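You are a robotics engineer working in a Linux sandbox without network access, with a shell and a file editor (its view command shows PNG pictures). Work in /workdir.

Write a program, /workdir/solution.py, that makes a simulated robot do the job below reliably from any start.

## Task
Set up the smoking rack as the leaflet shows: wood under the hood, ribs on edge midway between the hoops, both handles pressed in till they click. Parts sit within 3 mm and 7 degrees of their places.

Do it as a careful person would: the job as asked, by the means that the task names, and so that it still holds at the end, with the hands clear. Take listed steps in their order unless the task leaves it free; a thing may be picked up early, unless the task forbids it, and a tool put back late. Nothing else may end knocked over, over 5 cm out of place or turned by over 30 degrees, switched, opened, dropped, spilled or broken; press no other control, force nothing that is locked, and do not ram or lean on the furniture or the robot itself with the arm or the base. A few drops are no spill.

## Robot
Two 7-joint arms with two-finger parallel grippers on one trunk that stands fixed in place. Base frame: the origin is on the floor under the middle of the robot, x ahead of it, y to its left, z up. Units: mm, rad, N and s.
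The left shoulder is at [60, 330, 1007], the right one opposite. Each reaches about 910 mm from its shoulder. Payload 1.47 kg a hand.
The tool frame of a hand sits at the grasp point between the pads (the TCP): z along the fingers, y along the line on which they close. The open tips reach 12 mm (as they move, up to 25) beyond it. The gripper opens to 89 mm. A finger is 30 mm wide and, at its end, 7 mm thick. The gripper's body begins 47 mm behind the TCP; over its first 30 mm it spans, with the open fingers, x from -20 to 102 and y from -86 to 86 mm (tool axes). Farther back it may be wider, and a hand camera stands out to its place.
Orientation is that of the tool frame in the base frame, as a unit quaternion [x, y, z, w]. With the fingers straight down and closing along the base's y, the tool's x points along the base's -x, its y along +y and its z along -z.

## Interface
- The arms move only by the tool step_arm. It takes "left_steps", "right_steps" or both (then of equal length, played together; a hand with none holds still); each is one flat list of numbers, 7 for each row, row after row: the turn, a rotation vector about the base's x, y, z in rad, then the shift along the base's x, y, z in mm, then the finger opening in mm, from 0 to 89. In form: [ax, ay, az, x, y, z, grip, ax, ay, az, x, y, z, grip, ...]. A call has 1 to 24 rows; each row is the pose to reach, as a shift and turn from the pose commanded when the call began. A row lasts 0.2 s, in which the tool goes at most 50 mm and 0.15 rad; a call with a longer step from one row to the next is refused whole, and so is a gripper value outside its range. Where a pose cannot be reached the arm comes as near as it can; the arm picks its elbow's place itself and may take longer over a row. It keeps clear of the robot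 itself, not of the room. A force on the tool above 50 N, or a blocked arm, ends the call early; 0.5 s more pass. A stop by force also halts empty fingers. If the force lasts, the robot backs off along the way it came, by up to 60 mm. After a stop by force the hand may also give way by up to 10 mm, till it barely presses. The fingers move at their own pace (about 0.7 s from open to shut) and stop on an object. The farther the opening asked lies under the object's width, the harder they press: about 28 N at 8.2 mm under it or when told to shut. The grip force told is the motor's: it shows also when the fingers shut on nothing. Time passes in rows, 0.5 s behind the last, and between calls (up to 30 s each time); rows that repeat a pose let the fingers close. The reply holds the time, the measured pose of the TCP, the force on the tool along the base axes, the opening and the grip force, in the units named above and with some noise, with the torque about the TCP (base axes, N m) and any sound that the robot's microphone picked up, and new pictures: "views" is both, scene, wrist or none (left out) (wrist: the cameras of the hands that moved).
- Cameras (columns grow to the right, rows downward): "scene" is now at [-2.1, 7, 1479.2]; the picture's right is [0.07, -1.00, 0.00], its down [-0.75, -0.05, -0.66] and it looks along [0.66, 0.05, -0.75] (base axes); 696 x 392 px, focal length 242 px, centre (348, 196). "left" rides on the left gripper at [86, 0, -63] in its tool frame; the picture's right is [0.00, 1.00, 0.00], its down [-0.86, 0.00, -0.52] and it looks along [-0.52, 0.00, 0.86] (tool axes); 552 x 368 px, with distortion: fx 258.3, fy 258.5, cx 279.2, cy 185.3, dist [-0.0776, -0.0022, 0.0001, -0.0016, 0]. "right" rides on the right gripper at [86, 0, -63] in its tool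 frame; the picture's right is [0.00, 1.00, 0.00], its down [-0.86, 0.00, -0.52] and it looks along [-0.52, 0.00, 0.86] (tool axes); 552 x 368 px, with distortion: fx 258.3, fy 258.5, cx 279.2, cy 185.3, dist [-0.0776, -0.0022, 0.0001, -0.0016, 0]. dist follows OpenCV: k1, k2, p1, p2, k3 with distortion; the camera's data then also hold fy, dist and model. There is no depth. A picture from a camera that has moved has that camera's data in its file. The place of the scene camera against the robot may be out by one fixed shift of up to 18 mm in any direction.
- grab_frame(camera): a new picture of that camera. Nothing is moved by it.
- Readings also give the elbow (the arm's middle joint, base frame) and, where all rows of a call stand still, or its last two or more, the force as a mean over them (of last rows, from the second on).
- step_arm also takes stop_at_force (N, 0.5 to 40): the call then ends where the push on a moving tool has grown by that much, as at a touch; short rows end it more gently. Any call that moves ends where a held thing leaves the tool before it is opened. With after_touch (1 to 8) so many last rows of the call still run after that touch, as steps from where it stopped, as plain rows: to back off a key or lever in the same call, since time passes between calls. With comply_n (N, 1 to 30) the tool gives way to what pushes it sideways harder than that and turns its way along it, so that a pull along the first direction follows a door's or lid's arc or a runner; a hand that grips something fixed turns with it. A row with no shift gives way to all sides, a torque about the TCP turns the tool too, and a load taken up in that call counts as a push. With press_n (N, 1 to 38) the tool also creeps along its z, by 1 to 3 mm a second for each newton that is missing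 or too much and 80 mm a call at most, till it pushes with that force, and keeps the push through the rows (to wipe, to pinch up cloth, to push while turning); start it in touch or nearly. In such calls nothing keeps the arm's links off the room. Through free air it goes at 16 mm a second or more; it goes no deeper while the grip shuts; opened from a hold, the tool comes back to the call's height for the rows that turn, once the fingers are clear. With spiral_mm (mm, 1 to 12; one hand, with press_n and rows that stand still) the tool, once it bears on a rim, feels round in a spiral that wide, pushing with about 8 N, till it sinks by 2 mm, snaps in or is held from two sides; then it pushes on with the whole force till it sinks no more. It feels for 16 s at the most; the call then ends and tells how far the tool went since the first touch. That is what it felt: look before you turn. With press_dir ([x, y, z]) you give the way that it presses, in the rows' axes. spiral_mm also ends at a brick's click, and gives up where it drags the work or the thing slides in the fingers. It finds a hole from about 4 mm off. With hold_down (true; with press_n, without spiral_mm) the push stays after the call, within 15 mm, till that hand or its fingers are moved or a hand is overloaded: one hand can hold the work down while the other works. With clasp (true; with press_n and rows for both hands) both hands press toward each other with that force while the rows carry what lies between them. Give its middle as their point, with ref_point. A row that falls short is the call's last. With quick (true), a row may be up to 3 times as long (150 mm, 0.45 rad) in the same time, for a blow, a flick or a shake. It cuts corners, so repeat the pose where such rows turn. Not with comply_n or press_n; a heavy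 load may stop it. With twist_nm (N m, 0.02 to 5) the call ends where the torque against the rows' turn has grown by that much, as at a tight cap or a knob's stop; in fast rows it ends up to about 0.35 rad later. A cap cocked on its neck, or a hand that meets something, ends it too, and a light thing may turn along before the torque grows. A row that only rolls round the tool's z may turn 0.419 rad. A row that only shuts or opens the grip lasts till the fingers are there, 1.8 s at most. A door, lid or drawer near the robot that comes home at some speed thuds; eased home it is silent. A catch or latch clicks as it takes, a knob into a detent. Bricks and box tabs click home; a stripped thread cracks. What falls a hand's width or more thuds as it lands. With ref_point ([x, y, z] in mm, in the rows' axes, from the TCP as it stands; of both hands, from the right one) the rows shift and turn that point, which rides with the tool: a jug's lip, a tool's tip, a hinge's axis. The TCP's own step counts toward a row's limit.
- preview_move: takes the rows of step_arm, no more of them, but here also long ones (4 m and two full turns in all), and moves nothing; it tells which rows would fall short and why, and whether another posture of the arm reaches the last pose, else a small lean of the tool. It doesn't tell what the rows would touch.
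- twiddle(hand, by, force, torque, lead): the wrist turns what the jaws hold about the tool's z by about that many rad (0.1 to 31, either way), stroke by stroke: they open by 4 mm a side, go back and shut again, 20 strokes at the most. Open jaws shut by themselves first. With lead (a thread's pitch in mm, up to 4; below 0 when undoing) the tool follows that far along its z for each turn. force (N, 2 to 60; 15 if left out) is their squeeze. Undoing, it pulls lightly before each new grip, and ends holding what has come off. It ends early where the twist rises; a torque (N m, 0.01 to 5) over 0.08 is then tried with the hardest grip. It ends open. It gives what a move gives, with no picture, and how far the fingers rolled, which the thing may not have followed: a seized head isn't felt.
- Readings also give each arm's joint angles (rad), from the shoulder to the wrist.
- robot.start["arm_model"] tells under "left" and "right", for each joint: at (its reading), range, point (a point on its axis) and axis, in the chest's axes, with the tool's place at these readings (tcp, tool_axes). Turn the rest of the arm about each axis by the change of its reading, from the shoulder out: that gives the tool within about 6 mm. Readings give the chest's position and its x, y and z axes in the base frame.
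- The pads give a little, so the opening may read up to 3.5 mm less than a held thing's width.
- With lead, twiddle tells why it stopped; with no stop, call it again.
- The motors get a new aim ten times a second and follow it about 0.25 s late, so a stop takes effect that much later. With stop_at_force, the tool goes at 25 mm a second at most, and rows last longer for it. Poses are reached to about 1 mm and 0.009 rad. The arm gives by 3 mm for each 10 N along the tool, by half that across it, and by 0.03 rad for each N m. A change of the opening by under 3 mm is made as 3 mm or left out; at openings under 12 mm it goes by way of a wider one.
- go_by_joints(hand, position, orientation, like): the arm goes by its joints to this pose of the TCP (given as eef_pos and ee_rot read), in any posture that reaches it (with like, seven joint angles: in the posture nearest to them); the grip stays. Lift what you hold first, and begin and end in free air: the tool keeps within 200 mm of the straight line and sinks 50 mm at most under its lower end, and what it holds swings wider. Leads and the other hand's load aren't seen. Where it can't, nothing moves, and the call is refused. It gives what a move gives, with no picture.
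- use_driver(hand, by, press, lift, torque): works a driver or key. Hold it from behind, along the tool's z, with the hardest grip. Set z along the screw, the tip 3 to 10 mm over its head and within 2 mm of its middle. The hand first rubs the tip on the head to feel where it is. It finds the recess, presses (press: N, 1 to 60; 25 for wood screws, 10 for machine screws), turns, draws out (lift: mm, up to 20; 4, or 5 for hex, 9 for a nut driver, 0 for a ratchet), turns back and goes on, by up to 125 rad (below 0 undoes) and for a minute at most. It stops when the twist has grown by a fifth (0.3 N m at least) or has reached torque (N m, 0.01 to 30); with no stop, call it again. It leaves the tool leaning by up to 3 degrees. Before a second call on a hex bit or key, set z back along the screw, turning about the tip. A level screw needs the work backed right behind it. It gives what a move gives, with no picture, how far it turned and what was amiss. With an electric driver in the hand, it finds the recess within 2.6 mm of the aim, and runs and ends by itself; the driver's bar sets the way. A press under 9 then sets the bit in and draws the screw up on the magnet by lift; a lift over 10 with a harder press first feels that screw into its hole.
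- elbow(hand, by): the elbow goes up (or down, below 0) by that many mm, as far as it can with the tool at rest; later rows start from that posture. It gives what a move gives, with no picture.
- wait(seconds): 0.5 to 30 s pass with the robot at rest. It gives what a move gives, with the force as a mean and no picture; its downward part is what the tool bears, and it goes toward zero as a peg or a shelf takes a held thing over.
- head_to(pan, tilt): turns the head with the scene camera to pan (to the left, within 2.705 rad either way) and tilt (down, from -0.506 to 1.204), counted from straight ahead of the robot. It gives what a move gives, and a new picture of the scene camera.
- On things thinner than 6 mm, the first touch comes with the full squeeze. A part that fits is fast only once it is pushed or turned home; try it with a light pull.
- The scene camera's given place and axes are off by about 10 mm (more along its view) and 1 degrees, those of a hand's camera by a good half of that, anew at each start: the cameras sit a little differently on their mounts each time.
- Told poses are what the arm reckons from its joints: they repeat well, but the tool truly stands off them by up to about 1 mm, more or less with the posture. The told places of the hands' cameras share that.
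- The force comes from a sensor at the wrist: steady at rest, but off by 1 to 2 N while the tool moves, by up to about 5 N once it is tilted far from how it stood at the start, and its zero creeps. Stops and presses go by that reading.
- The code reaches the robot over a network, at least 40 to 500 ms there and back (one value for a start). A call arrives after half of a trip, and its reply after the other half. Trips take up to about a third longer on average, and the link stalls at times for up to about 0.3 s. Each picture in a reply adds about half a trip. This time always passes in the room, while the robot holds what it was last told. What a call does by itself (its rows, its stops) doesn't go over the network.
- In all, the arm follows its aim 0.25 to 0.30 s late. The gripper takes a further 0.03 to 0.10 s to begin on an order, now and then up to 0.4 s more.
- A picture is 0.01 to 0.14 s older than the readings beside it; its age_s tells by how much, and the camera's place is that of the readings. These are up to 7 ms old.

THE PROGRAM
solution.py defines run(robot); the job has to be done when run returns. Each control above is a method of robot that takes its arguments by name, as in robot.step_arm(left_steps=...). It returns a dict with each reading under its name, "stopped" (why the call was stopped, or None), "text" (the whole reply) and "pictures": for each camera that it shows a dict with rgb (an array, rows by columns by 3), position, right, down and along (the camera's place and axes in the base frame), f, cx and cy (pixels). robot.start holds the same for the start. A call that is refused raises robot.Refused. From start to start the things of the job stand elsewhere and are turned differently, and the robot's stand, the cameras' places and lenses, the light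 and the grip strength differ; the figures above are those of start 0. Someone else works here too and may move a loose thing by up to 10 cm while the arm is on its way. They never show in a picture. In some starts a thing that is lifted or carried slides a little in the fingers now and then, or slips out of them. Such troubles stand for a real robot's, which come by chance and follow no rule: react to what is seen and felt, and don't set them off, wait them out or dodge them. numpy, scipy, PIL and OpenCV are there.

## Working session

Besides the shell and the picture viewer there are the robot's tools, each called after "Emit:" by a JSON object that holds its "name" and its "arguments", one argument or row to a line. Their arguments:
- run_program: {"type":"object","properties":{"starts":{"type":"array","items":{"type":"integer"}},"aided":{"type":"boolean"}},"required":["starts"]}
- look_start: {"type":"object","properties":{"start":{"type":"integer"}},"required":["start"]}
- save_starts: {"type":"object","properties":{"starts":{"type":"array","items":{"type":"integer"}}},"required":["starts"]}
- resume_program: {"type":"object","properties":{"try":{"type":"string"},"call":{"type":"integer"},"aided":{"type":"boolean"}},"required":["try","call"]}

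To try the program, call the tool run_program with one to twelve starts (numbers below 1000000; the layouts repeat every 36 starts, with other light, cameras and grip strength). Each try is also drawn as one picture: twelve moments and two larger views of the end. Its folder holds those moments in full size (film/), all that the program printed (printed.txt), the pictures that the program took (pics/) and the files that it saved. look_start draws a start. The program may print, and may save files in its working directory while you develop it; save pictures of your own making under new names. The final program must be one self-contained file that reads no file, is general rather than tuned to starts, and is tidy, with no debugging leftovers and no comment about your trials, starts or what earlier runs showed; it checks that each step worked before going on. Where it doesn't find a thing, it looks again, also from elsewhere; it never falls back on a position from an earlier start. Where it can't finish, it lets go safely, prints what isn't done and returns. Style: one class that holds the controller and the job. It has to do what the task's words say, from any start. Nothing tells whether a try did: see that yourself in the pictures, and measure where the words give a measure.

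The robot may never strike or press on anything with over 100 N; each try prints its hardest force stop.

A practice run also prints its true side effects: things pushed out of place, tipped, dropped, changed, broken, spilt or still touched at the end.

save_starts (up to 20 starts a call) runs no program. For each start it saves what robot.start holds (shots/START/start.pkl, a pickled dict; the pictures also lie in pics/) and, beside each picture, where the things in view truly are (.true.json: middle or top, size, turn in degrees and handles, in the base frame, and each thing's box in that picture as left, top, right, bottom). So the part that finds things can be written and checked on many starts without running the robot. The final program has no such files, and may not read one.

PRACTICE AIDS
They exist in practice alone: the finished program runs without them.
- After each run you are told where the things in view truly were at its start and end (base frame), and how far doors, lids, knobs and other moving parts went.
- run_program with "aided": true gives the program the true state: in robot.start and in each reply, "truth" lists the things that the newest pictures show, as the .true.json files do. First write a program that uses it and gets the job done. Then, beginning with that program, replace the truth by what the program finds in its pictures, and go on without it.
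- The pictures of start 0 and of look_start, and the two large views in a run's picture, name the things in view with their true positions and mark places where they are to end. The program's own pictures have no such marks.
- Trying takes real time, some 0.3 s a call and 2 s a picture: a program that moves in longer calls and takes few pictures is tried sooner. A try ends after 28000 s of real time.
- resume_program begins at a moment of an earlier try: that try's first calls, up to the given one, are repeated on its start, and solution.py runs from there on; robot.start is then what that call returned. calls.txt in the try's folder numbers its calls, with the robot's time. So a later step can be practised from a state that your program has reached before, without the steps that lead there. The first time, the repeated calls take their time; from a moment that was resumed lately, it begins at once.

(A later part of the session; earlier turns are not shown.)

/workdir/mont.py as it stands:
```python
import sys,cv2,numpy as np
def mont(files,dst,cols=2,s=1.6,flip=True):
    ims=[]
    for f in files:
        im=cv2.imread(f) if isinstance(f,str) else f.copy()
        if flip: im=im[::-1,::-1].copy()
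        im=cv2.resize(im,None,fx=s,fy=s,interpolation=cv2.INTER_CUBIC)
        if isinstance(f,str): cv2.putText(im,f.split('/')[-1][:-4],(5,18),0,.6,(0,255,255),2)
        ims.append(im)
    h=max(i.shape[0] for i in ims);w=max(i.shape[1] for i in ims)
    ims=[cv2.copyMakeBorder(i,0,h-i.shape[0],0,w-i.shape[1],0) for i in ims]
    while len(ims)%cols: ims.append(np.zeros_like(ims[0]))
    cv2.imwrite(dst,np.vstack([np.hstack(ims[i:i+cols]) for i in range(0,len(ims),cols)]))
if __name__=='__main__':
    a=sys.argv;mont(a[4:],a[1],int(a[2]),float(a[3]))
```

```bash
cd /workdir; cat src/d_see.py src/e_find.py
```

```text
    # ---- Seeing: fitting the things' edges to the hand cameras' pictures ----

    def snap(self, hand):
        """A picture from a hand that stands still."""
        picture = self.call("grab_frame", camera=hand)["pictures"][hand]
        return self.develop(picture, hand, self.tool(hand), self.opening(hand))

    def develop(self, picture, hand, tool, opening):
        camera = pose(picture["position"])
        axes = np.c_[picture["right"], picture["down"], picture["along"]]
        camera[:3, :3] = Rotation.from_matrix(axes).as_matrix()
        rgb = cv2.GaussianBlur(np.asarray(picture["rgb"], np.float32) / 255, (0, 0), 0.7)
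        lab = cv2.cvtColor(rgb, cv2.COLOR_RGB2Lab)
        grain = 1 + 0.6 * np.median(np.linalg.norm(np.diff(lab, axis=1), axis=2))
        return Record(hand=hand, tool=tool, told=camera, rgb=rgb, lab=lab, grain=grain,
                      field=cv2.GaussianBlur(direction_field(lab, 1.5 * grain), (0, 0), 0.8),
                      fingers=hand_solids(tool, opening), colours={},
                      focal=np.array([picture["f"], picture.get("fy", picture["f"])]),
                      centre=np.array([picture["cx"], picture["cy"]]),
                      dist=picture.get("dist", np.zeros(5)))

    def camera(self, view):
        return view.told @ self.mount[view.hand]

    def balance(self, hand, views):
        """Learns how a camera tints grey things of each shade from views of the pan and table."""
        rgb = np.vstack([view.rgb[::3, ::3].reshape(-1, 3) for view in views])
        tints = chroma(rgb)
        plain = ((tints > -0.15) & (tints < 0.32)).all(1)
        for i, shade in enumerate(SHADES[1:], 1):
            pick = plain & (np.abs(rgb[:, 1] - shade) < (0.08 if shade < 1 else 0.02))
            if pick.sum() > 100:
                self.grey[hand][i] = np.median(tints[pick], axis=0)
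            elif shade < 1:
                self.grey[hand][i] = self.grey[hand][i - 1]

    def colour(self, view, kind):
        """A map from 0 to 1 of how much a picture has a part's colour: wood's, or else red."""
        if not view.colours:
            rg, gb = (chroma(view.rgb)[..., i] - np.interp(view.rgb[..., 1], SHADES, tint)
                      for i, tint in enumerate(self.grey[view.hand].T))
            dark = 1 - view.rgb[..., 1]
            wood = (gb - 0.6 * np.abs(rg) - 0.01 - 0.04 * dark) / (0.05 + 0.12 * dark)
            red = (rg - 0.7 * np.abs(gb) - 0.03) / 0.3
            view.colours = [np.clip(amount, 0, 1).astype(np.float32) for amount in (wood, red)]
        return view.colours[kind != "chunk"]

    def blockers(self, without):
        """The parts that may hide something."""
        return [solid for part in self.parts if part is not without and part.pose is not None
                for solid in placed_solids(part.pose, KINDS[part.kind].solids)]

    def visible(self, view, kind, T, blockers):
        """The edges of a thing at a pose that are in plain view, and their share of all."""
        camera = self.camera(view)
        to_camera = inverse(camera) @ T
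        rows = EDGES[kind](inverse(to_camera)[:3, 3])
        total = len(rows)
        rows = rows[in_picture(view, pixels(view, apply(to_camera, rows[:, :3])))]
        rows = rows[~hidden(apply(T, rows[:, :3]), camera[:3, 3], view.fingers + blockers)]
        return rows, len(rows) / total

    def fit(self, kind, T, views, spread, blockers=(), reaches=(4, 3, 2, 1.5), prior=None):
        """Moves a thing till its edges lie on those of the pictures.

        spread tells how far it may shift and turn from prior, in its own axes. The result has
        the pose, its information matrix, the share of edges found and how much was in view.
        """
        prior, stiffness = T if prior is None else prior, np.diag(1 / np.square(spread, dtype=float))
        for reach in reaches:
            slopes, offsets, clarity, seen = [np.zeros((0, 6))], [[]], [[]], 0.0
            for view in views:
                rows, share = self.visible(view, kind, T, list(blockers))
                if len(rows):
                    to_camera = inverse(self.camera(view)) @ T
                    points = apply(to_camera, rows[:, :3])
                    normals = (rows[:, 3:6] @ to_camera[:3, :3].T)[:, :2]
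                    offset, clear = find_edges(view, self.colour(view, kind), pixels(view, points),
                                               unit(normals), rows[:, 6], reach)
                    gain = view.focal[0] / points[:, 2] / np.linalg.norm(normals, axis=1)
                    lever = np.radians(np.cross(rows[:, :3], rows[:, 3:6]))
                    slopes.append(np.c_[rows[:, 3:6], lever] * gain[:, None])
                    offsets.append(offset)
                    clarity.append(clear)
                    seen += share
            J, offset, clear = np.vstack(slopes), np.concatenate(offsets), np.concatenate(clarity)
            step, off_prior = np.zeros(6), vector(inverse(prior) @ T)
            for scale in (reach, reach / 2, reach / 2):
                weight = clear / (1 + ((J @ step - offset) / scale) ** 2) ** 2
                information = J.T @ (J * weight[:, None]) + stiffness
                step = np.linalg.solve(information, J.T @ (weight * offset) - stiffness @ off_prior)
            T = T @ nudge(step)
        blur = np.maximum(0.7, 0.45 * np.linalg.norm(J[:, :3], axis=1))
        hits = clear * np.exp(-0.5 * ((J @ step - offset) / blur) ** 2)
        return Record(pose=T, information=information, seen=seen,
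                      score=hits.sum() / (len(hits) + 5))

    def slide(self, kind, T, views, shifts, blockers=()):
        """How well a thing's edges agree with the pictures at each shift in its own axes."""
        total = np.zeros(len(shifts))
        for view in views:
            rows = self.visible(view, kind, T, list(blockers))[0]
            rows = rows[::1 + len(rows) // 250]
            if len(rows):
                to_camera = inverse(self.camera(view)) @ T
                where = pixels(view, apply(to_camera, rows[:, :3] + shifts[:, None]))
                wanted = double_angle((rows[:, 3:6] @ to_camera[:3, :3].T)[:, :2])
                total += (sample(view.field, where) * wanted).sum((1, 2))
        return total

    def lock(self, kind, T, views, spread, span, yaws=(0,), blockers=(), tries=4):
        """Fits a thing that may lie up to span from T along each of its axes."""
        flat = np.array([(x, y, 0) for x in np.linspace(-span[0], span[0], 2 * round(span[0] / 1.5) + 1)
                         for y in np.linspace(-span[1], span[1], 2 * round(span[1] / 1.5) + 1)])
        starts = []
        for yaw, z in itertools.product(yaws, np.linspace(-span[2], span[2], 2 * round(span[2] / 3) + 1)):
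            level = T @ pose(z * UP, yaw)
            scores = self.slide(kind, level, views, flat, blockers)
            starts.append((scores.max(), level @ pose(flat[scores.argmax()])))
        starts.sort(key=lambda start: -start[0])
        return best(self.fit(kind, start, views, spread, blockers, (3, 2, 2, 1.5, 1.5), prior=T)
                    for _, start in starts[:tries])

    def overhead(self, view, image, height, scale=1.25):
        """A picture laid out on a level plane: the map, its valid part and its corner's place."""
        camera = self.camera(view)
        corner = camera[:2, 3] - min(420, 1.25 * (camera[2, 3] - height))
        along = np.arange(0, 2 * (camera[0, 3] - corner[0]), scale)
        points = np.dstack([*np.meshgrid(corner[0] + along, corner[1] + along),
                            np.full((len(along),) * 2, height)])
        where = pixels(view, apply(inverse(camera), points))
        coarse = hidden(points[::4, ::4].reshape(-1, 3), camera[:3, 3], view.fingers)
        behind = cv2.resize(coarse.reshape(points[::4, ::4].shape[:2]).astype(np.uint8),
                            where.shape[:2])
        valid = in_picture(view, where) & (cv2.dilate(behind, np.ones((7, 7))) == 0)
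        return sample(image, where), valid, corner

    def scan(self, kind, view, height, lying, level, yaws, count=3, scale=1.25):
        """The likeliest poses of a thing anywhere in a picture.

        lying is its pose but for place and yaw, and its edges at that level above its origin
        are sought on the plane at that height.
        """
        image, valid, corner = self.overhead(view, view.lab, height, scale)
        field = direction_field(image, 1.5 * view.grain) * valid[..., None]
        field = cv2.GaussianBlur(field, (0, 0), 0.9)
        rows = EDGES[kind](apply(inverse(lying), 2000 * UP))
        points, normals = apply(lying, rows[:, :3]), rows[:, 3:6] @ lying[:3, :3].T
        keep = np.abs(points[:, 2] - level) < 7
        half = int(np.linalg.norm(points[:, :2], axis=1).max() / scale) + 2
        top, top_yaw = np.full(valid.shape, -np.inf), np.zeros(valid.shape)
        for yaw in yaws:
            turn = pose(yaw=yaw)
            cells = np.round(apply(turn, points[keep])[:, :2] / scale).astype(int) + half
            kernel = np.zeros((2 * half + 1, 2 * half + 1, 2), np.float32)
            np.add.at(kernel, (cells[:, 1], cells[:, 0]), double_angle(apply(turn, normals[keep])[:, :2]))
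            score = sum(cv2.filter2D(field[..., i], -1, kernel[..., i], borderType=cv2.BORDER_CONSTANT)
                        for i in (0, 1))
            top_yaw[score > top] = yaw
            top = np.maximum(top, score)
        peaks = np.argwhere(top == cv2.dilate(top, np.ones((13, 13))))
        peaks = sorted(peaks, key=lambda peak: -top[tuple(peak)])[:count]
        return [pose((*(corner + scale * peak[::-1]), height - level), top_yaw[tuple(peak)]) @ lying
                for peak in peaks]

    def calibrate(self, hand, views, pan):
        """Works out where a camera sits on its hand from its views of the pan; gives the pan."""
        for span in ((13, 13, 18), (5, 5, 6)):
            sightings = []
            for view in views:
                fit = self.lock("pan", pan, [view], (9, 9, 15, 1, 1, 3), span, (-1.5, 0, 1.5),
                                self.blockers(None))
                sightings.append(Record(told=view.told, seen=inverse(self.camera(view)) @ fit.pose,
                                        information=fit.information, score=fit.score))
            clear = [s for s in sightings if s.score > 0.75 * best(sightings).score]
            pan = self.solve_mount(hand, clear, pan)
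        return pan

    def solve_mount(self, hand, sightings, pan):
        """Sets the camera's mount so that all sightings give one pan, and returns that pan."""
        arm_error = np.diag(np.square([0.25, 0.25, 0.25, 0.06, 0.06, 0.06]))
        weights = [np.linalg.cholesky(np.linalg.inv(2 * np.linalg.inv(s.information) + arm_error)).T
                   for s in sightings]

        def errors(x):
            T = pan @ nudge(x[6:])
            misses = [weight @ vector(inverse(s.told @ nudge(x[:6]) @ s.seen) @ T)
                      for s, weight in zip(sightings, weights)]
            return np.r_[np.concatenate(misses), x[:6] / (6, 6, 9, 0.7, 0.7, 0.7),
                         (T[2, 3] - TABLE) / 0.5, T[2, :2] / 0.003]

        x = least_squares(errors, np.r_[vector(self.mount[hand]), np.zeros(6)], loss="soft_l1").x
        self.mount[hand] = nudge(x[:6])
        return pan @ nudge(x[6:])

    # ---- Finding the things ----

    def nearest_views(self, kind, T, views, blockers, count=3):
        """The pictures that show most of a thing, and from nearest."""
        merits = [self.visible(view, kind, T, blockers)[1] ** 2
                  / np.linalg.norm((view.told - T)[:3, 3]) for view in views]
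        return [views[i] for i in np.argsort(merits)[::-1][:count] if merits[i] > 0]

    def fill(self, kind, T, views, blockers):
        """How much of a chunk, rib or handle's sleeve has the right colour in the pictures."""
        middle, half, r = KINDS[kind].solids[-1]
        inner = np.array(list(itertools.product((-0.7, 0, 0.7), repeat=3)))
        points, values = apply(T, middle + inner * (np.array(half) + r)), [[0.0]]
        for view in views:
            camera = self.camera(view)
            where = pixels(view, apply(inverse(camera), points))
            shown = in_picture(view, where) & ~hidden(points, camera[:3, 3], view.fingers + blockers)
            values.append(sample(self.colour(view, kind), where[None])[0, shown])
        return np.concatenate(values).mean()

    def judge(self, kind, fit, views, blockers):
        """Marks whether a fit is good enough to be the part."""
        fit.fill = self.fill(kind, fit.pose, views, blockers) if kind in COLOURED else 1.0
        fit.good = fit.score > SURE[kind] and fit.seen > 0.3 and fit.fill > 0.4
        return fit

    def seats(self, kind):
        """The poses in which a hoop or handle stands in sockets: on the board or in the pan."""
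        rise = 10 + KINDS[kind].size[2] / 2
        return ([self.board @ pose((0, y, rise)) for held, y in HOLDERS if held == kind]
                + [self.pan @ self.seat(kind, spot) for spot in KINDS[kind].places])

    def measure(self, kind, T, views, blockers):
        """The pose of a part near T. It counts as standing square unless it clearly leans."""
        def fitted(start, spread, reaches=(5, 3, 2, 1.5, 1.5)):
            return self.fit(kind, start, views, spread, blockers, reaches)

        level, loose = (9, 9, 9, 0.03, 0.03, 25), (9, 9, 9, 25, 25, 25)
        if kind == "chunk":
            square = best(fitted(pose(T[:3, 3], yaw), level, (7, 5, 3, 2, 1.5))
                          for yaw in range(0, 90, 18))
            starts = [T] + [pose(square.pose[:3, 3], heading(square.pose) + yaw, pitch)
                            for yaw in (-15, 15, 75, 105) for pitch in (-25, 25)]
        elif KINDS[kind].bar:
            seat = min(self.seats(kind), key=lambda seat: np.linalg.norm((seat - T)[:3, 3]))
            square = fitted(seat, (0.3, 0.3, 0.1, 0.3, 0.1, 0.1), (3, 2, 1.5))
            starts = [T] + [seat @ pose(z * UP, pitch=p) for z, p in ((5, 0), (11, 0), (7, 9), (7, -9))]
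            loose = (2, 2, 5, 5, 5, 2)
        else:
            span = (30, 6, 6) if kind == "hood" else (8, 6, 6)
            square = self.lock(kind, pose(T[:3, 3], heading(T)), views, level, span, (-2, 2), blockers)
            starts = [T, square.pose]
        leaning = best(fitted(start, loose) for start in starts)
        shift, turn = difference(kind, square.pose, leaning.pose)
        apart = np.linalg.norm(shift) > 4 or turn > 6
        fit = leaning if apart and leaning.score > square.score + 0.07 else square
        fit.pose = upright(kind, fit.pose)
        return self.judge(kind, fit, views, blockers)

    def blobs(self, kind, view, height, size):
        """The middles of patches of a part's colour, taken to lie at this height."""
        image, valid, corner = self.overhead(view, self.colour(view, kind), height, 2.0)
        mass = cv2.blur(image * valid, (size // 2,) * 2)
        merit = cv2.GaussianBlur(mass - cv2.blur(image, (3 * size // 2,) * 2), (0, 0), 1.5)
        peaks = np.argwhere((merit == cv2.dilate(merit, np.ones((size // 2,) * 2))) & (merit > 0.25))
        return [pose((*(corner + 2.0 * peak[::-1]), height)) for peak in peaks]

    def hunt(self, kind, views, blockers):
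        """Every part of a kind that the pictures show standing anywhere, best first."""
        guesses, found = [], []
        for view in views:
            if kind == "chunk":
                guesses += self.blobs(kind, view, TABLE + 22, 26)
            elif kind == "hood" or self.blobs(kind, view, TABLE + 50, 40):
                top = KINDS[kind].size[2]
                guesses += self.scan(kind, view, TABLE + 6 + top, pose(), top / 2,
                                     np.arange(0, 180, 4), 2 if kind == "hood" else 6, 1.5)
        for T in guesses:
            if not on_table(T) or any(overlap(kind, T, fit.pose) for fit in found if fit.good):
                continue
            near = self.nearest_views(kind, T, views, blockers)
            if kind not in COLOURED or self.fill(kind, T, near, blockers) > 0.4:
                found.append(self.measure(kind, T, near, blockers))
        result = []
        for fit in sorted(found, key=lambda fit: -fit.score * min(1, fit.seen)):
            if fit.good and on_table(fit.pose) and not any(overlap(kind, fit.pose, other.pose)
                                                           for other in result):
                result.append(fit)
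        return result

    def hunt_fixture(self, kind, views, level, blockers=()):
        """The best fit of the pan or of the hoops' board anywhere in the pictures."""
        yaws = [yaw + flip for yaw in range(-30, 31, 2) for flip in (0, 180)]
        fits = [self.lock(kind, T, [view], (9, 9, 15, 1, 1, 3), (9, 9, 18), (-1, 1), blockers, 2)
                for view in views
                for T in self.scan(kind, view, TABLE + level, pose(), level, yaws, 2, 1.6)]
        return max(fits, key=lambda fit: fit.score * np.sqrt(fit.seen))
```

```bash
cd /workdir; cat src/f_track.py src/g_job.py
```

```text
    # ---- Keeping track of the things ----

    def look(self, hand, target, yaw=0.0, lean=31.0, height=125.0):
        """A picture of a place, taken with the TCP at this height over the table."""
        goal = tool_pose(yaw=yaw, lean=lean)
        eye, sight = apply(goal, CAMERA), goal[:3, :3] @ (-0.34, 0, 0.94)
        goal[:3, 3] = target - eye + sight * (TABLE + height + eye[2] - target[2]) / sight[2]
        inward = unit(np.array([60, 330 * SIDE[hand], goal[2, 3]]) - goal[:3, 3])
        while stretch(hand, goal) > 625:
            goal = shifted(goal, 10 * inward)
        self.rest(OTHER[hand])
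        self.travel(hand, goal)
        if self.grip[hand] < 89:
            self.set_grip(hand, 89)
        return self.snap(hand)

    def sweep(self, hand, yaw=0.0):
        """Pictures of a hand's half of the table."""
        return [self.look(hand, np.array([x, y * SIDE[hand], TABLE]), yaw, height=220)
                for x, y in ((660, 470), (800, 470), (800, 220), (660, 220), (740, 20))]

    def inspect(self, hand, T, yaw):
        """Two close pictures of a part, one from either side."""
        aside = 65 * unit(T[:3, 1] * (1, 1, 0))
        return [self.look(hand, T[:3, 3] + side * aside, yaw) for side in (1, -1)]

    def find_fixture(self, kind, views):
        """The pose of the pan or the board; looks from other sides while it isn't found."""
        level, others = {"pan": SOCKET_TOP, "board": 24}[kind], iter((25, -25))
        while (fit := self.hunt_fixture(kind, views, level)).score < SURE[kind] + 0.08:
            if (yaw := next(others, None)) is None:
                raise GiveUp(f"the {kind} isn't to be found")
            views = self.sweep("left", yaw) + self.sweep("right", yaw)
        return fit.pose

    def survey(self):
        """Finds the pan, gauges both cameras on it, and finds the board and the parts."""
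        for hand in SIDE:
            self.go(hand, rest_pose(hand))
        views = self.sweep("left") + self.sweep("right")
        self.pan = self.find_fixture("pan", views)
        for hand in ("right", "left"):
            target = self.pan[:3, 3] + (0, 50 * SIDE[hand], 15)
            ahead = 0.6 * np.degrees(np.arctan2(target[1] - 330 * SIDE[hand], target[0] - 60))
            close = [self.look(hand, target, ahead + yaw, lean)
                     for yaw, lean in ((0, 31), (55, 25), (0, 50), (-55, 25), (0, 8))]
            self.balance(hand, close)
            close += self.nearest_views("pan", self.pan, [v for v in views if v.hand == hand], [], 2)
            self.pan = self.calibrate(hand, close, self.pan)
            views += close[:5:2]
        self.board = self.find_fixture("board", views[:10])
        self.board = self.lock("board", self.board, self.nearest_views("board", self.board, views, []),
                               (9, 9, 9, 0.1, 0.1, 3), (4, 4, 6)).pose
        for kind in ("handle", "hoop", "rib", "hood", "chunk"):
            self.claim(kind, views)

    def claim(self, kind, views):
        """Looks in these pictures for the parts of a kind whose whereabouts aren't known."""
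        lost = [part for part in self.parts if part.kind == kind and part.pose is None]
        known = [part.pose for part in self.parts if part.kind == kind and part.pose is not None]
        if not lost:
            return
        blockers = self.blockers(None)
        if KINDS[kind].bar:
            fits = [self.measure(kind, T, self.nearest_views(kind, T, views, blockers), blockers)
                    for T in self.seats(kind) if not any(overlap(kind, T, other) for other in known)]
            fits = sorted((fit for fit in fits if fit.good), key=lambda fit: -fit.score)
        else:
            fits = self.hunt(kind, views, blockers)
        for part, fit in zip(lost, (fit for fit in fits
                                    if not any(overlap(kind, fit.pose, other) for other in known))):
            part.pose = fit.pose

    def search(self, kind):
        """Looks for lost parts: round where they last were, then all over the table."""
        def lost():
            return [part for part in self.parts if part.kind == kind and part.pose is None]

        for last in [part.last for part in lost() if part.last is not None]:
            hand = "left" if last[1] > 0 else "right"
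            self.claim(kind, [self.look(hand, np.array([last[0], last[1] + aside, TABLE]), height=170)
                              for aside in (-70, 70)])
        for yaw, hand in itertools.product((0, 25, -25), SIDE):
            if lost():
                self.claim(kind, self.sweep(hand, yaw))
        if lost():
            raise GiveUp(f"a {kind} isn't to be found")

    def refit(self, kind, views, blockers=()):
        """Measures the pan or the board anew; what stands in it goes along."""
        old, blockers = getattr(self, kind), self.blockers(None) + list(blockers)
        seen = sum(self.visible(view, kind, old, blockers)[1] for view in views)
        if seen < 0.1:
            return
        spread = (2, 2, 0.3, 0.03, 0.03, 1 if seen > 0.35 else 0.03)
        fit = self.lock(kind, old, views, spread, (3, 3, 0), (0,), blockers, 1)
        if fit.score < SURE[kind]:
            fit = self.hunt_fixture(kind, views, {"pan": SOCKET_TOP, "board": 24}[kind])
            if fit.score < SURE[kind] + 0.08:
                return
        setattr(self, kind, fit.pose)
        for part in self.parts:
            if part.pose is not None and stands_in(old, part.pose):
                part.pose = fit.pose @ inverse(old) @ part.pose

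    def locate(self, part, views):
        """Measures a part anew; it's lost if it isn't about where it was."""
        fit = self.measure(part.kind, part.pose, views, self.blockers(part))
        part.last, part.pose = part.pose[:3, 3], fit.pose if fit.good else None
        if part.place and not (fit.good and self.sits(part, part.place)):
            part.place = None

    def sits(self, part, spot):
        """Whether a part stands well within the job's bounds at a spot in the pan."""
        shift, turn = difference(part.kind, self.pan @ self.seat(part.kind, spot), part.pose)
        return np.linalg.norm(shift * (1, 1, 0.6)) < 2.3 and turn < 5.5

    def still_there(self, part, view):
        """Whether a picture from close above shows a part where it's thought to be."""
        kind, blockers = part.kind, self.blockers(part)
        along = 0.5 if KINDS[kind].bar else 6
        fit = self.lock(kind, part.pose, [view], (along, 6, 0.5, 0.5, 0.5, 6),
                        (30 if kind == "hood" else along, 5, 0), (0,), blockers, 1)
        return (fit.score > SURE[kind] - 0.1 and self.judge(kind, fit, [view], blockers).fill > 0.4
                and np.abs(vector(inverse(part.pose) @ fit.pose)).max() < 3.5)

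    def in_hand(self, move, view):
        """The pose in the tool's frame of the part that it holds."""
        kind, T = move.part.kind, view.tool @ inverse(move.grasp.tool)
        if KINDS[kind].bar:
            fit = self.fit(kind, T, [view], (0.2, 0.6, 0.2, 2, 0.1, 0.6))
        else:
            pitches = (0, -20, 20) if kind == "chunk" else (0,)
            fit = best(self.fit(kind, T @ pose(-slid * UP, pitch=pitch), [view], (6, 0.6, 6, 0.5, 12, 0.5),
                                (), (7, 5, 3, 2, 2), prior=T) for slid in (0, 6) for pitch in pitches)
        return inverse(view.tool) @ (fit.pose if fit.score > SURE[kind] - 0.1 else T)

    # ---- The job ----

    def holds(self, hand):
        """Whether there's something between the fingers."""
        return self.opening(hand) > self.grip[hand] + 3

    def pick(self, move):
        """Takes hold of a part, watching it on the way in, and lifts it clear."""
        hand, part, grasp = move.hand, move.part, move.grasp
        tool, away = move.source @ grasp.tool, move.source[:3, :3] @ grasp.away
        self.set_grip(hand, move.opening)
        self.travel(hand, shifted(tool, 50 * away))
        for standoff in (grasp.depth + 8, 0):
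            goal = shifted(tool, standoff * away)
            if self.move(hand, goal, step=8, hold=2, stop_at_force=5):
                raise Setback("the fingers met something on the way in")
            self.settle(hand, goal, 0.6)
            if part.tries < 3 and not self.still_there(part, self.snap(hand)):
                raise Setback("it isn't where it was seen")
        width = KINDS[part.kind].size[1]
        self.set_grip(hand, width - 10)
        if not -3 < self.opening(hand) - width < 1.5:
            self.set_grip(hand, move.opening)
            raise Setback("the fingers didn't close on it squarely")
        part.last, part.pose = part.pose[:3, 3], None
        self.shift(hand, 25 * UP, step=6)
        if not self.holds(hand):
            raise Setback("it slipped out")

    def feel_down(self, hand, aim, height):
        """Lowers the tool from a height over its aim until it touches; gives the height left."""
        self.settle(hand, shifted(aim, height * UP))
        self.shift(hand, -height * UP, step=2.5, stop_at_force=4)
        if not self.holds(hand):
            raise Setback("it slipped out")
        return self.tool(hand)[2, 3] - aim[2, 3]

    def insert(self, move, goal, held):
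        """Lowers the held part to a pose, feeling for the way in, and pushes it home."""
        hand, spec = move.hand, KINDS[move.part.kind]
        steps = (PROBES[:, ::-1] if spec.bar else PROBES) * spec.play
        aims = [goal @ pose((x, y, spec.gap)) @ inverse(held) for x, y in steps]
        heights = []
        for aim in aims:
            heights.append(self.feel_down(hand, aim, max(heights) + 4 if heights else spec.hover - spec.gap))
            if heights[-1] < (12 if spec.push else 6):
                break
        else:
            aim = aims[np.argmin(heights)]
            self.feel_down(hand, aim, max(heights) + 4)
        if spec.push and (spec.bar < 5 or min(heights) > 4):
            self.press(hand, spec.push)
            self.press(hand, 1)
        if spec.bar and self.tool(hand)[2, 3] - aim[2, 3] > max(7, max(heights) - 7):
            self.shift(hand, 20 * UP)
            raise Setback("it doesn't go in")

    def put(self, move, goal):
        """Carries the held part to a pose, which may be given in the pan's frame, and lets go."""
        hand, part, grasp, spec = move.hand, move.part, move.grasp, KINDS[move.part.kind]
        self.travel(hand, shifted(goal() @ grasp.tool, spec.hover * UP),
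                    hang=grasp.tool[2, 3] + spec.size[2] / 2 + 10)
        if not self.holds(hand):
            raise Setback("it slipped out")
        view = self.snap(hand)
        held = self.in_hand(move, view)
        self.refit("pan", [view], placed_solids(view.tool @ held, spec.solids))
        sunk = np.clip(-(grasp.tool @ held)[2, 3], 0, spec.gap)
        self.insert(move, shifted(goal(), -sunk * UP), held)
        self.set_grip(hand, max(14, spec.size[1] + 6))
        part.pose = goal()
        self.shift(hand, 45 * part.pose[:3, :3] @ grasp.away)

    def latch(self, part):
        """Presses a handle down with the shut finger tips, harder and harder, until it clicks."""
        tip = pose((12, 0, -finger_length(0)))
        ways = [(hand, part.pose @ pose(44 * UP) @ tool_pose(yaw=yaw, lean=lean) @ tip, lean)
                for hand in SIDE for yaw in (0, 180) for lean in (8, 18, 28, 38, 48)]
        hand, top, _ = min(ways, key=lambda way: self.strain(*way[:2]) + way[2] / 15)
        self.rest(OTHER[hand])
        self.travel(hand, shifted(top, 40 * UP))
        self.set_grip(hand, 0)
        self.settle(hand, shifted(top, 15 * UP))
        self.shift(hand, -17 * UP, step=4, stop_at_force=4)
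        self.sounds.clear()
        for force in (10, 16, 22, 28, 33, 38):
            self.press(hand, force)
            if self.sounds:
                break
        self.press(hand, 1)
        self.shift(hand, 40 * UP)
        if "snap" not in self.sounds[-1:]:
            part.place = None
            raise Setback("it didn't click")

    def bring(self, kind):
        """Takes one part to its place, or to where the other hand can reach it."""
        self.search(kind)
        move = self.next_move(kind)
        if move is None:
            raise GiveUp(f"no hand can get at a {kind}")
        hand, part, final = move.hand, move.part, move.final
        part.tries += 1
        views = self.inspect(hand, move.source, heading(move.source @ move.grasp.tool))
        if stands_in(self.pan, part.pose):
            self.refit("pan", views)
        elif KINDS[kind].bar:
            self.refit("board", views)
        self.locate(part, views)
        self.claim(kind, views)
        move = part.pose is not None and self.plan(part, part.pose, move.spot, [hand])
        if not move:
            raise Setback("it has been moved")
        self.pick(move)
        try:
            self.put(move, lambda: self.pan @ move.goal)
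        except Setback:
            part.last = self.tool(hand)[:3, 3]
            if self.holds(hand):
                self.put(move, lambda: move.source)
            raise
        if final:
            part.place = move.spot
            self.check(hand, part, heading(self.tool(hand)))
            if part.place is None:
                raise Setback("it isn't in its place")
            if kind == "handle":
                self.latch(part)

    def check(self, hand, part, yaw):
        """Looks whether a part, and those of its kind beside it, are in their places."""
        views = self.inspect(hand, part.pose, yaw)
        self.refit("pan", views)
        for other in self.parts:
            if other.kind == part.kind and other.place and (other is part or all(
                    self.visible(view, other.kind, other.pose, self.blockers(other))[1] > 0.8
                    for view in views)):
                self.locate(other, views)

    def withdraw(self):
        """Puts down what the hands still hold and lifts them clear of the things."""
        for hand in SIDE:
            if self.holds(hand):
                self.shift(hand, (TABLE + 10 - self.tool(hand)[2, 3]) * UP, step=20, stop_at_force=5)
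                self.set_grip(hand, self.opening(hand) + 8)
            self.move(hand, shifted(self.tool(hand), max(0, TABLE + 125 - self.tool(hand)[2, 3]) * UP), 15)

    def do_step(self, kind):
        """Sets all parts of a kind in their places, trying again after setbacks."""
        mine = [part for part in self.parts if part.kind == kind]
        for _ in range(2 * len(mine) + 8):
            try:
                self.bring(kind)
            except (Setback, self.robot.Refused) as setback:
                print(f"{kind}: {setback}; looking again")
                self.withdraw()
            if all(part.place for part in mine):
                return
        raise GiveUp(f"a {kind} won't go into its place")

    def run(self):
        try:
            self.survey()
            for kind in KINDS:
                self.do_step(kind)
            print("The rack is set up.")
        except (GiveUp, Setback, self.robot.Refused) as trouble:
            undone = sorted({part.kind + "s" for part in self.parts if not part.place})
            print(f"Stopped, as {trouble}. Not done: {', '.join(undone)}.")
            self.withdraw()
        for hand in SIDE:
            self.rest(hand)


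def run(robot):
    SmokingRack(robot).run()
```

```bash
cd /workdir; cat src/z_dev.py; cat rep.py; cat dv.py; ls; ls runs
```

```text
import pickle,sys,time,builtins,traceback
np.set_printoptions(precision=1,suppress=True,linewidth=200)
NAME={'hickory chunk':'chunk','smoke hood':'hood','wire hoop':'hoop','rib portion':'rib','carrying handle':'handle','smoking pan':'pan'}
_f=open('notes.txt','w')
def note(*a): builtins.print(*a,file=_f,flush=True)
def print(*a): builtins.print(*a);note('!!',*a)
class Dev(SmokingRack):
    log=[];n=0;mv=None;tr=[];prev=[]
    def call(s,control,**k):
        s.n+=1;r=super().call(control,**k)
        if r.get('heard') or (r.get('stopped') and 'stop_at_force' not in k) or 'left the tool' in str(r.get('stopped')): note('   [%d]'%s.n,sys._getframe(2).f_code.co_name,sys._getframe(3).f_code.co_name,r.get('heard'),r.get('stopped'))
        return r
    def err(s,kind,T):
        c=[t for t in s.tr if t.kind==kind]
        if T is None or not c: return '-'
        t=min(c,key=lambda t:np.linalg.norm((t.pose-T)[:3,3]));per=90 if kind=='chunk' else 180
        d=apply(inverse(t.pose),T[:3,3])
        if np.abs(d).max()>40: return '- far'
        return '%s y%.0f t%.0f/%d'%(d,(heading(T)-heading(t.pose)+per/2)%per-per/2,tilt(T),t.tilt)
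    def snap(s,hand):
        v=super().snap(hand);p=dict(s.state['pictures'][hand]);del p['rgb']
        st=[f.name for f in traceback.extract_stack()[-7:-1] if f.name not in('<listcomp>','run','do_step','<module>')]
        s.tr=[Record(kind=NAME[t['name']],pose=pose(t['centre'],t['yaw']+90),tilt=t['tilt']) for t in s.state.get('truth') or [] if t['name'] in NAME]
        for t in s.tr:
            if t.kind=='pan': t.pose[2,3]=740
        p.update(n=s.n,hand=hand,tag='.'.join(st[-3:]),tool=v.tool,open=s.opening(hand),truth=s.state.get('truth'),mount=dict(s.mount),grey=s.grey,pan=s.pan,board=s.board,
                 parts=[(q.kind,q.pose,q.place) for q in s.parts],spot=s.mv and s.mv.spot,move=s.mv and ([q is s.mv.part for q in s.parts].index(True),s.mv.grasp.tool))
        s.log.append(p);v.n=s.n
        if st[-1]!='put':
            for t in s.tr:
                own=[q.pose for q in s.parts if q.kind==t.kind and q.pose is not None] if t.kind!='pan' else [s.pan]*(s.pan is not None and s.board is not None)
                if own and len(own)==(1 if t.kind=='pan' else len(KINDS[t.kind].places)) and min(np.linalg.norm((T-t.pose)[:3,3]) for T in own)>6:
                    key=(t.kind,tuple(t.pose[:3,3]))
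                    if key not in s.prev: s.prev.append(key);note('   [%d] SURPRISE'%s.n,p['tag'],t.kind,t.pose[:3,3],'tilt',t.tilt,'by %.0f'%min(np.linalg.norm((T-t.pose)[:3,3]) for T in own),'target' ,s.mv and s.mv.part.kind)
        return v
    def measure(s,kind,T,views,b):
        s.f=super().measure(kind,T,views,b);return s.f
    def locate(s,part,views):
        super().locate(part,views);f=s.f
        off=apply(inverse(s.pan@s.seat(part.kind,s.mv.spot)),f.pose[:3,3]) if sys._getframe(1).f_code.co_name=='check' and part is s.mv.part else ''
        note('  locate[%d]'%views[0].n,sys._getframe(1).f_code.co_name,part.kind,'%.2f %.1f %.2f'%(f.score,f.seen,f.fill),s.err(part.kind,f.pose),off,'' if f.good else 'BAD')
    def lock(s,*a,**k):
        s.l=super().lock(*a,**k);return s.l
    def still_there(s,part,v):
        r=super().still_there(part,v);note('  still[%d]'%v.n,part.kind,'%.2f'%s.l.score,vector(inverse(part.pose)@s.l.pose),'' if r else 'ALARM');return r
    def refit(s,kind,views,b=()):
        old=getattr(s,kind);s.l=None;super().refit(kind,views,b)
        if s.l: note('  refit[%d]'%views[0].n,sys._getframe(1).f_code.co_name,kind,'%.2f %.1f'%(s.l.score,s.l.seen),vector(inverse(old)@getattr(s,kind))[[0,1,2,5]],s.err(kind,s.pan) if kind=='pan' else '')
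    def in_hand(s,m,v):
        h=super().in_hand(m,v);s.hv=v;note('  inhand[%d]'%v.n,m.part.kind,vector(m.grasp.tool@h),'err',s.err(m.part.kind,v.tool@h),'nominal',s.err(m.part.kind,v.tool@inverse(m.grasp.tool)));return h
    def pick(s,m):
        s.mv=m;note(' PICK[%d]'%s.n,m.part.kind,m.hand,'lean',m.grasp.lean,'roll',m.grasp.roll,'cost %.1f'%m.cost,m.source[:3,3],'->',m.spot);super().pick(m)
    def feel_down(s,h,aim,spec):
        r=super().feel_down(h,aim,spec);s.aim=aim;note('  feel[%d] %.1f'%(s.n,r),s.force(h));return r
    def press(s,h,f):
        r=super().press(h,f);note('  press[%d]'%s.n,f,(s.tool(h)-s.aim)[:3,3],s.force(h),r or '');return r
    def claim(s,kind,views):
        lost=[q for q in s.parts if q.kind==kind and q.pose is None];t0=time.time();super().claim(kind,views)
        tr=s.tr;s.tr=[Record(kind=NAME[t['name']],pose=pose(t['centre'],t['yaw']+90),tilt=t['tilt']) for p in s.log[-len(views)-6:] for t in p['truth'] or [] if t['name'] in NAME and p['n'] in [v.n for v in views]]
        if lost: note(' claim[%d]'%views[0].n,kind,'%.0fs'%(time.time()-t0),[s.err(kind,q.pose) if q.pose is not None else None for q in lost])
        s.tr=tr
    def survey(s):
        super().survey();note('survey',s.err('pan',s.pan),[vector(m) for m in s.mount.values()])
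def run(robot):
    s=Dev(robot)
    try: s.run()
    except Exception: print(traceback.format_exc())
    note('END t',s.state['t'],'calls',s.n,'pics',len(s.log));pickle.dump(s.log,open('log.pkl','wb'))
"""Short report on runs: only what is unusual."""
import sys,glob,re,numpy as np
def arr(t): return [np.array(a.split(),float) for a in re.findall(r'\[([-\d. ]+ [-\d. ]+)\]',t)]
for pat in sys.argv[1:]:
  for d in sorted(glob.glob(f'runs/{pat}*')):
    L=open(d+'/notes.txt').read().split('\n');print('==',d[5:],L[-2]);pick='';feels=[];out=[]
    for l in L:
        w=l.split();show=False
        if not w: continue
        if not w[0].startswith('feel') and feels:
            if len(feels)>1: print('     ',pick,'feels',*feels)
            feels=[]
        A=arr(l)
        if w[0].startswith('PICK'): pick=' '.join(w[:7]);kind=w[1]
        elif w[0].startswith('feel'): feels.append(w[1])
        elif w[0]=='!!': show='set up' not in l
        elif w[0].startswith('claim'): show='None' in l or not w[0].endswith('[4]') or any(np.abs(a).max()>3 for a in A)
        elif w[0]=='survey': show=np.abs(A[0]).max()>1.6 if A else False
        elif w[0].startswith('locate'): show='BAD' in l or float(w[3])<.45 or any(np.abs(a).max()>2.3 for a in A[:1]) or len(A)>1 and np.hypot(*A[1][:2])>1.8
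        elif w[0].startswith('still'): show='ALARM' in l or float(w[2])<.4 or np.abs(A[0]).max()>2.5
        elif w[0].startswith('inhand'): show=np.abs(A[0][:3]).max()>3 or np.abs(A[0][3:]).max()>4 or any(np.abs(a).max()>2.6 for a in A[1:])
        elif w[0].startswith('refit'): show=float(w[3])<.45 or np.abs(A[0]).max()>2.5 or len(A)>1 and np.abs(A[1]).max()>2.3
        elif w[0].startswith('press'): show=w[1]=='38' or 'stopped' in l
        elif w[0].startswith('['): show=not l.rstrip().endswith('press press snap None')
        elif w[0]!='END': show=True
        if show: print('  ',' '.join(w)[:190])
import pickle,glob,time,sys
from mont import mont
exec(''.join(open('src/'+f+'.py').read() for f in ('a_geom','a_vision','a_edges','b_motion','c_plan','d_see','e_find')))
np.set_printoptions(precision=2,suppress=True,linewidth=170)
NAME={'hickory chunk':'chunk','smoke hood':'hood','wire hoop':'hoop','rib portion':'rib','carrying handle':'handle','smoking pan':'pan','hoop board':'board'}
def views(run,tags=None):
    S=SmokingRack(Record(start={}));V=[]
    for i,p in enumerate(pickle.load(open(glob.glob(f'runs/*{run}/log.pkl')[-1],'rb'))):
        if tags and not p['tag'].startswith(tags) and p['tag']!='cal': continue
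        T=pose(p['tcp']);T[:3,:3]=Rotation.from_quat(p['quat']).as_matrix()
        v=S.develop(p,p['hand'],T,p['open']);v.tag=p['tag'];v.i=i;v.p=p
        v.truth=[Record(kind=NAME[t['name']],pose=pose(t['centre'],t['yaw']+90),tilt=t['tilt'],place=None) for t in p['truth'] or [] if t['name'] in NAME]
        for t in v.truth:
            if t.kind=='pan': t.pose[2,3]=740
        V.append(v)
    try: S.mount=pickle.load(open(f'mounts/{run}.pkl','rb'))
    except FileNotFoundError: pass
    for h in SIDE: S.balance(h,[v for v in V if v.tag=='cal' and v.hand==h])
    return S,[v for v in V if not tags or v.tag.startswith(tags)]
def draw(S,v,items,s=2,box=None,blockers=(),text=None):
    im=cv2.resize(np.ascontiguousarray(v.p['rgb'][...,::-1]),None,fx=s,fy=s,interpolation=cv2.INTER_CUBIC);U=[]
    for kind,T in items:
        rows,_=S.visible(v,kind,T,list(blockers));uv=pixels(v,apply(inverse(S.camera(v))@T,rows[:,:3]));U.append(uv)
        for q,c in zip((uv+.5)*s-.5,rows[:,6]): cv2.circle(im,(int(q[0]*16),int(q[1]*16)),12,(0,255,0) if c else (255,0,255),-1,cv2.LINE_AA,4)
    if isinstance(box,int):
        c=pixels(v,apply(inverse(S.camera(v)),items[0][1][:3,3]));x,y=np.clip(c-box/2,0,[552-box,368-box]);box=(x,y,x+box,y+box)
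    if box is not None: im=im[int(box[1]*s):int(box[3]*s),int(box[0]*s):int(box[2]*s)].copy()
    if text: cv2.putText(im,text,(3,13),0,.45,(0,255,255),1)
    return im
def rect(S,v,T,hx,hy,s):
    X,Y=np.meshgrid(np.arange(-hx,hx,1/s),np.arange(hy,-hy,-1/s))
    im=cv2.remap(np.ascontiguousarray(v.p['rgb'][...,::-1]),pixels(v,apply(inverse(S.camera(v))@T,np.dstack([X,Y,0*X]))),None,cv2.INTER_CUBIC)
    for x in range(-(hx//10)*10,hx,10):
        for y in range(-(hy//10)*10,hy,10): cv2.circle(im,(int((x+hx)*s),int((hy-y)*s)),2 if x==y==0 else 1,(0,255,0),-1)
    return im
def target(v,kind):
    g=v.p['grasp'];e=(v.tool@inverse(g))[:3,3]
    if v.tag.startswith(('pick','after')): e=e-(0,0,80)
    return min((t for t in v.truth if t.kind==kind),key=lambda t:np.linalg.norm(t.pose[:3,3]-e),default=None)
def err(kind,T,truth):
    t=min((t for t in truth if t.kind==kind),key=lambda t:np.linalg.norm((t.pose-T)[:3,3]),default=None)
    if t is None: return 'none'
    per=90 if kind=='chunk' else 180
    return '%s y%.1f t%.0f/%d'%(np.round(apply(inverse(t.pose),T[:3,3]),1),(heading(T)-heading(t.pose)+per/2)%per-per/2,np.degrees(np.arccos(min(1,T[2,2]))),t.tilt%90 if kind=='chunk' else t.tilt)
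__pycache__
base.py
clean.py
crop.py
dv.py
ex1.py
ex2.py
ex3.py
ex4.py
ex5.py
ex6.py
geo.py
he.py
kin.py
layouts.pkl
lib.py
mk.sh
mont.py
mounts
o1
o2
pics
rep.py
runs
shots
show.py
solution.py
src
start0
t1.py
t2.py
t3.py
t4.py
t5.py
t6.py
t7.py
t8.py
t9.py
v
vis.py
004_start0
005_start1
005_start12
005_start6
006_start1
007_start1
008_start1
009_start1
010_start3
011_start3
012_start36
012_start38
012_start41
012_start42
012_start48
012_start66
013_start73
014_start73
015_start73
016_start73
017_start73
018_start72
018_start74
018_start78
018_start84
```

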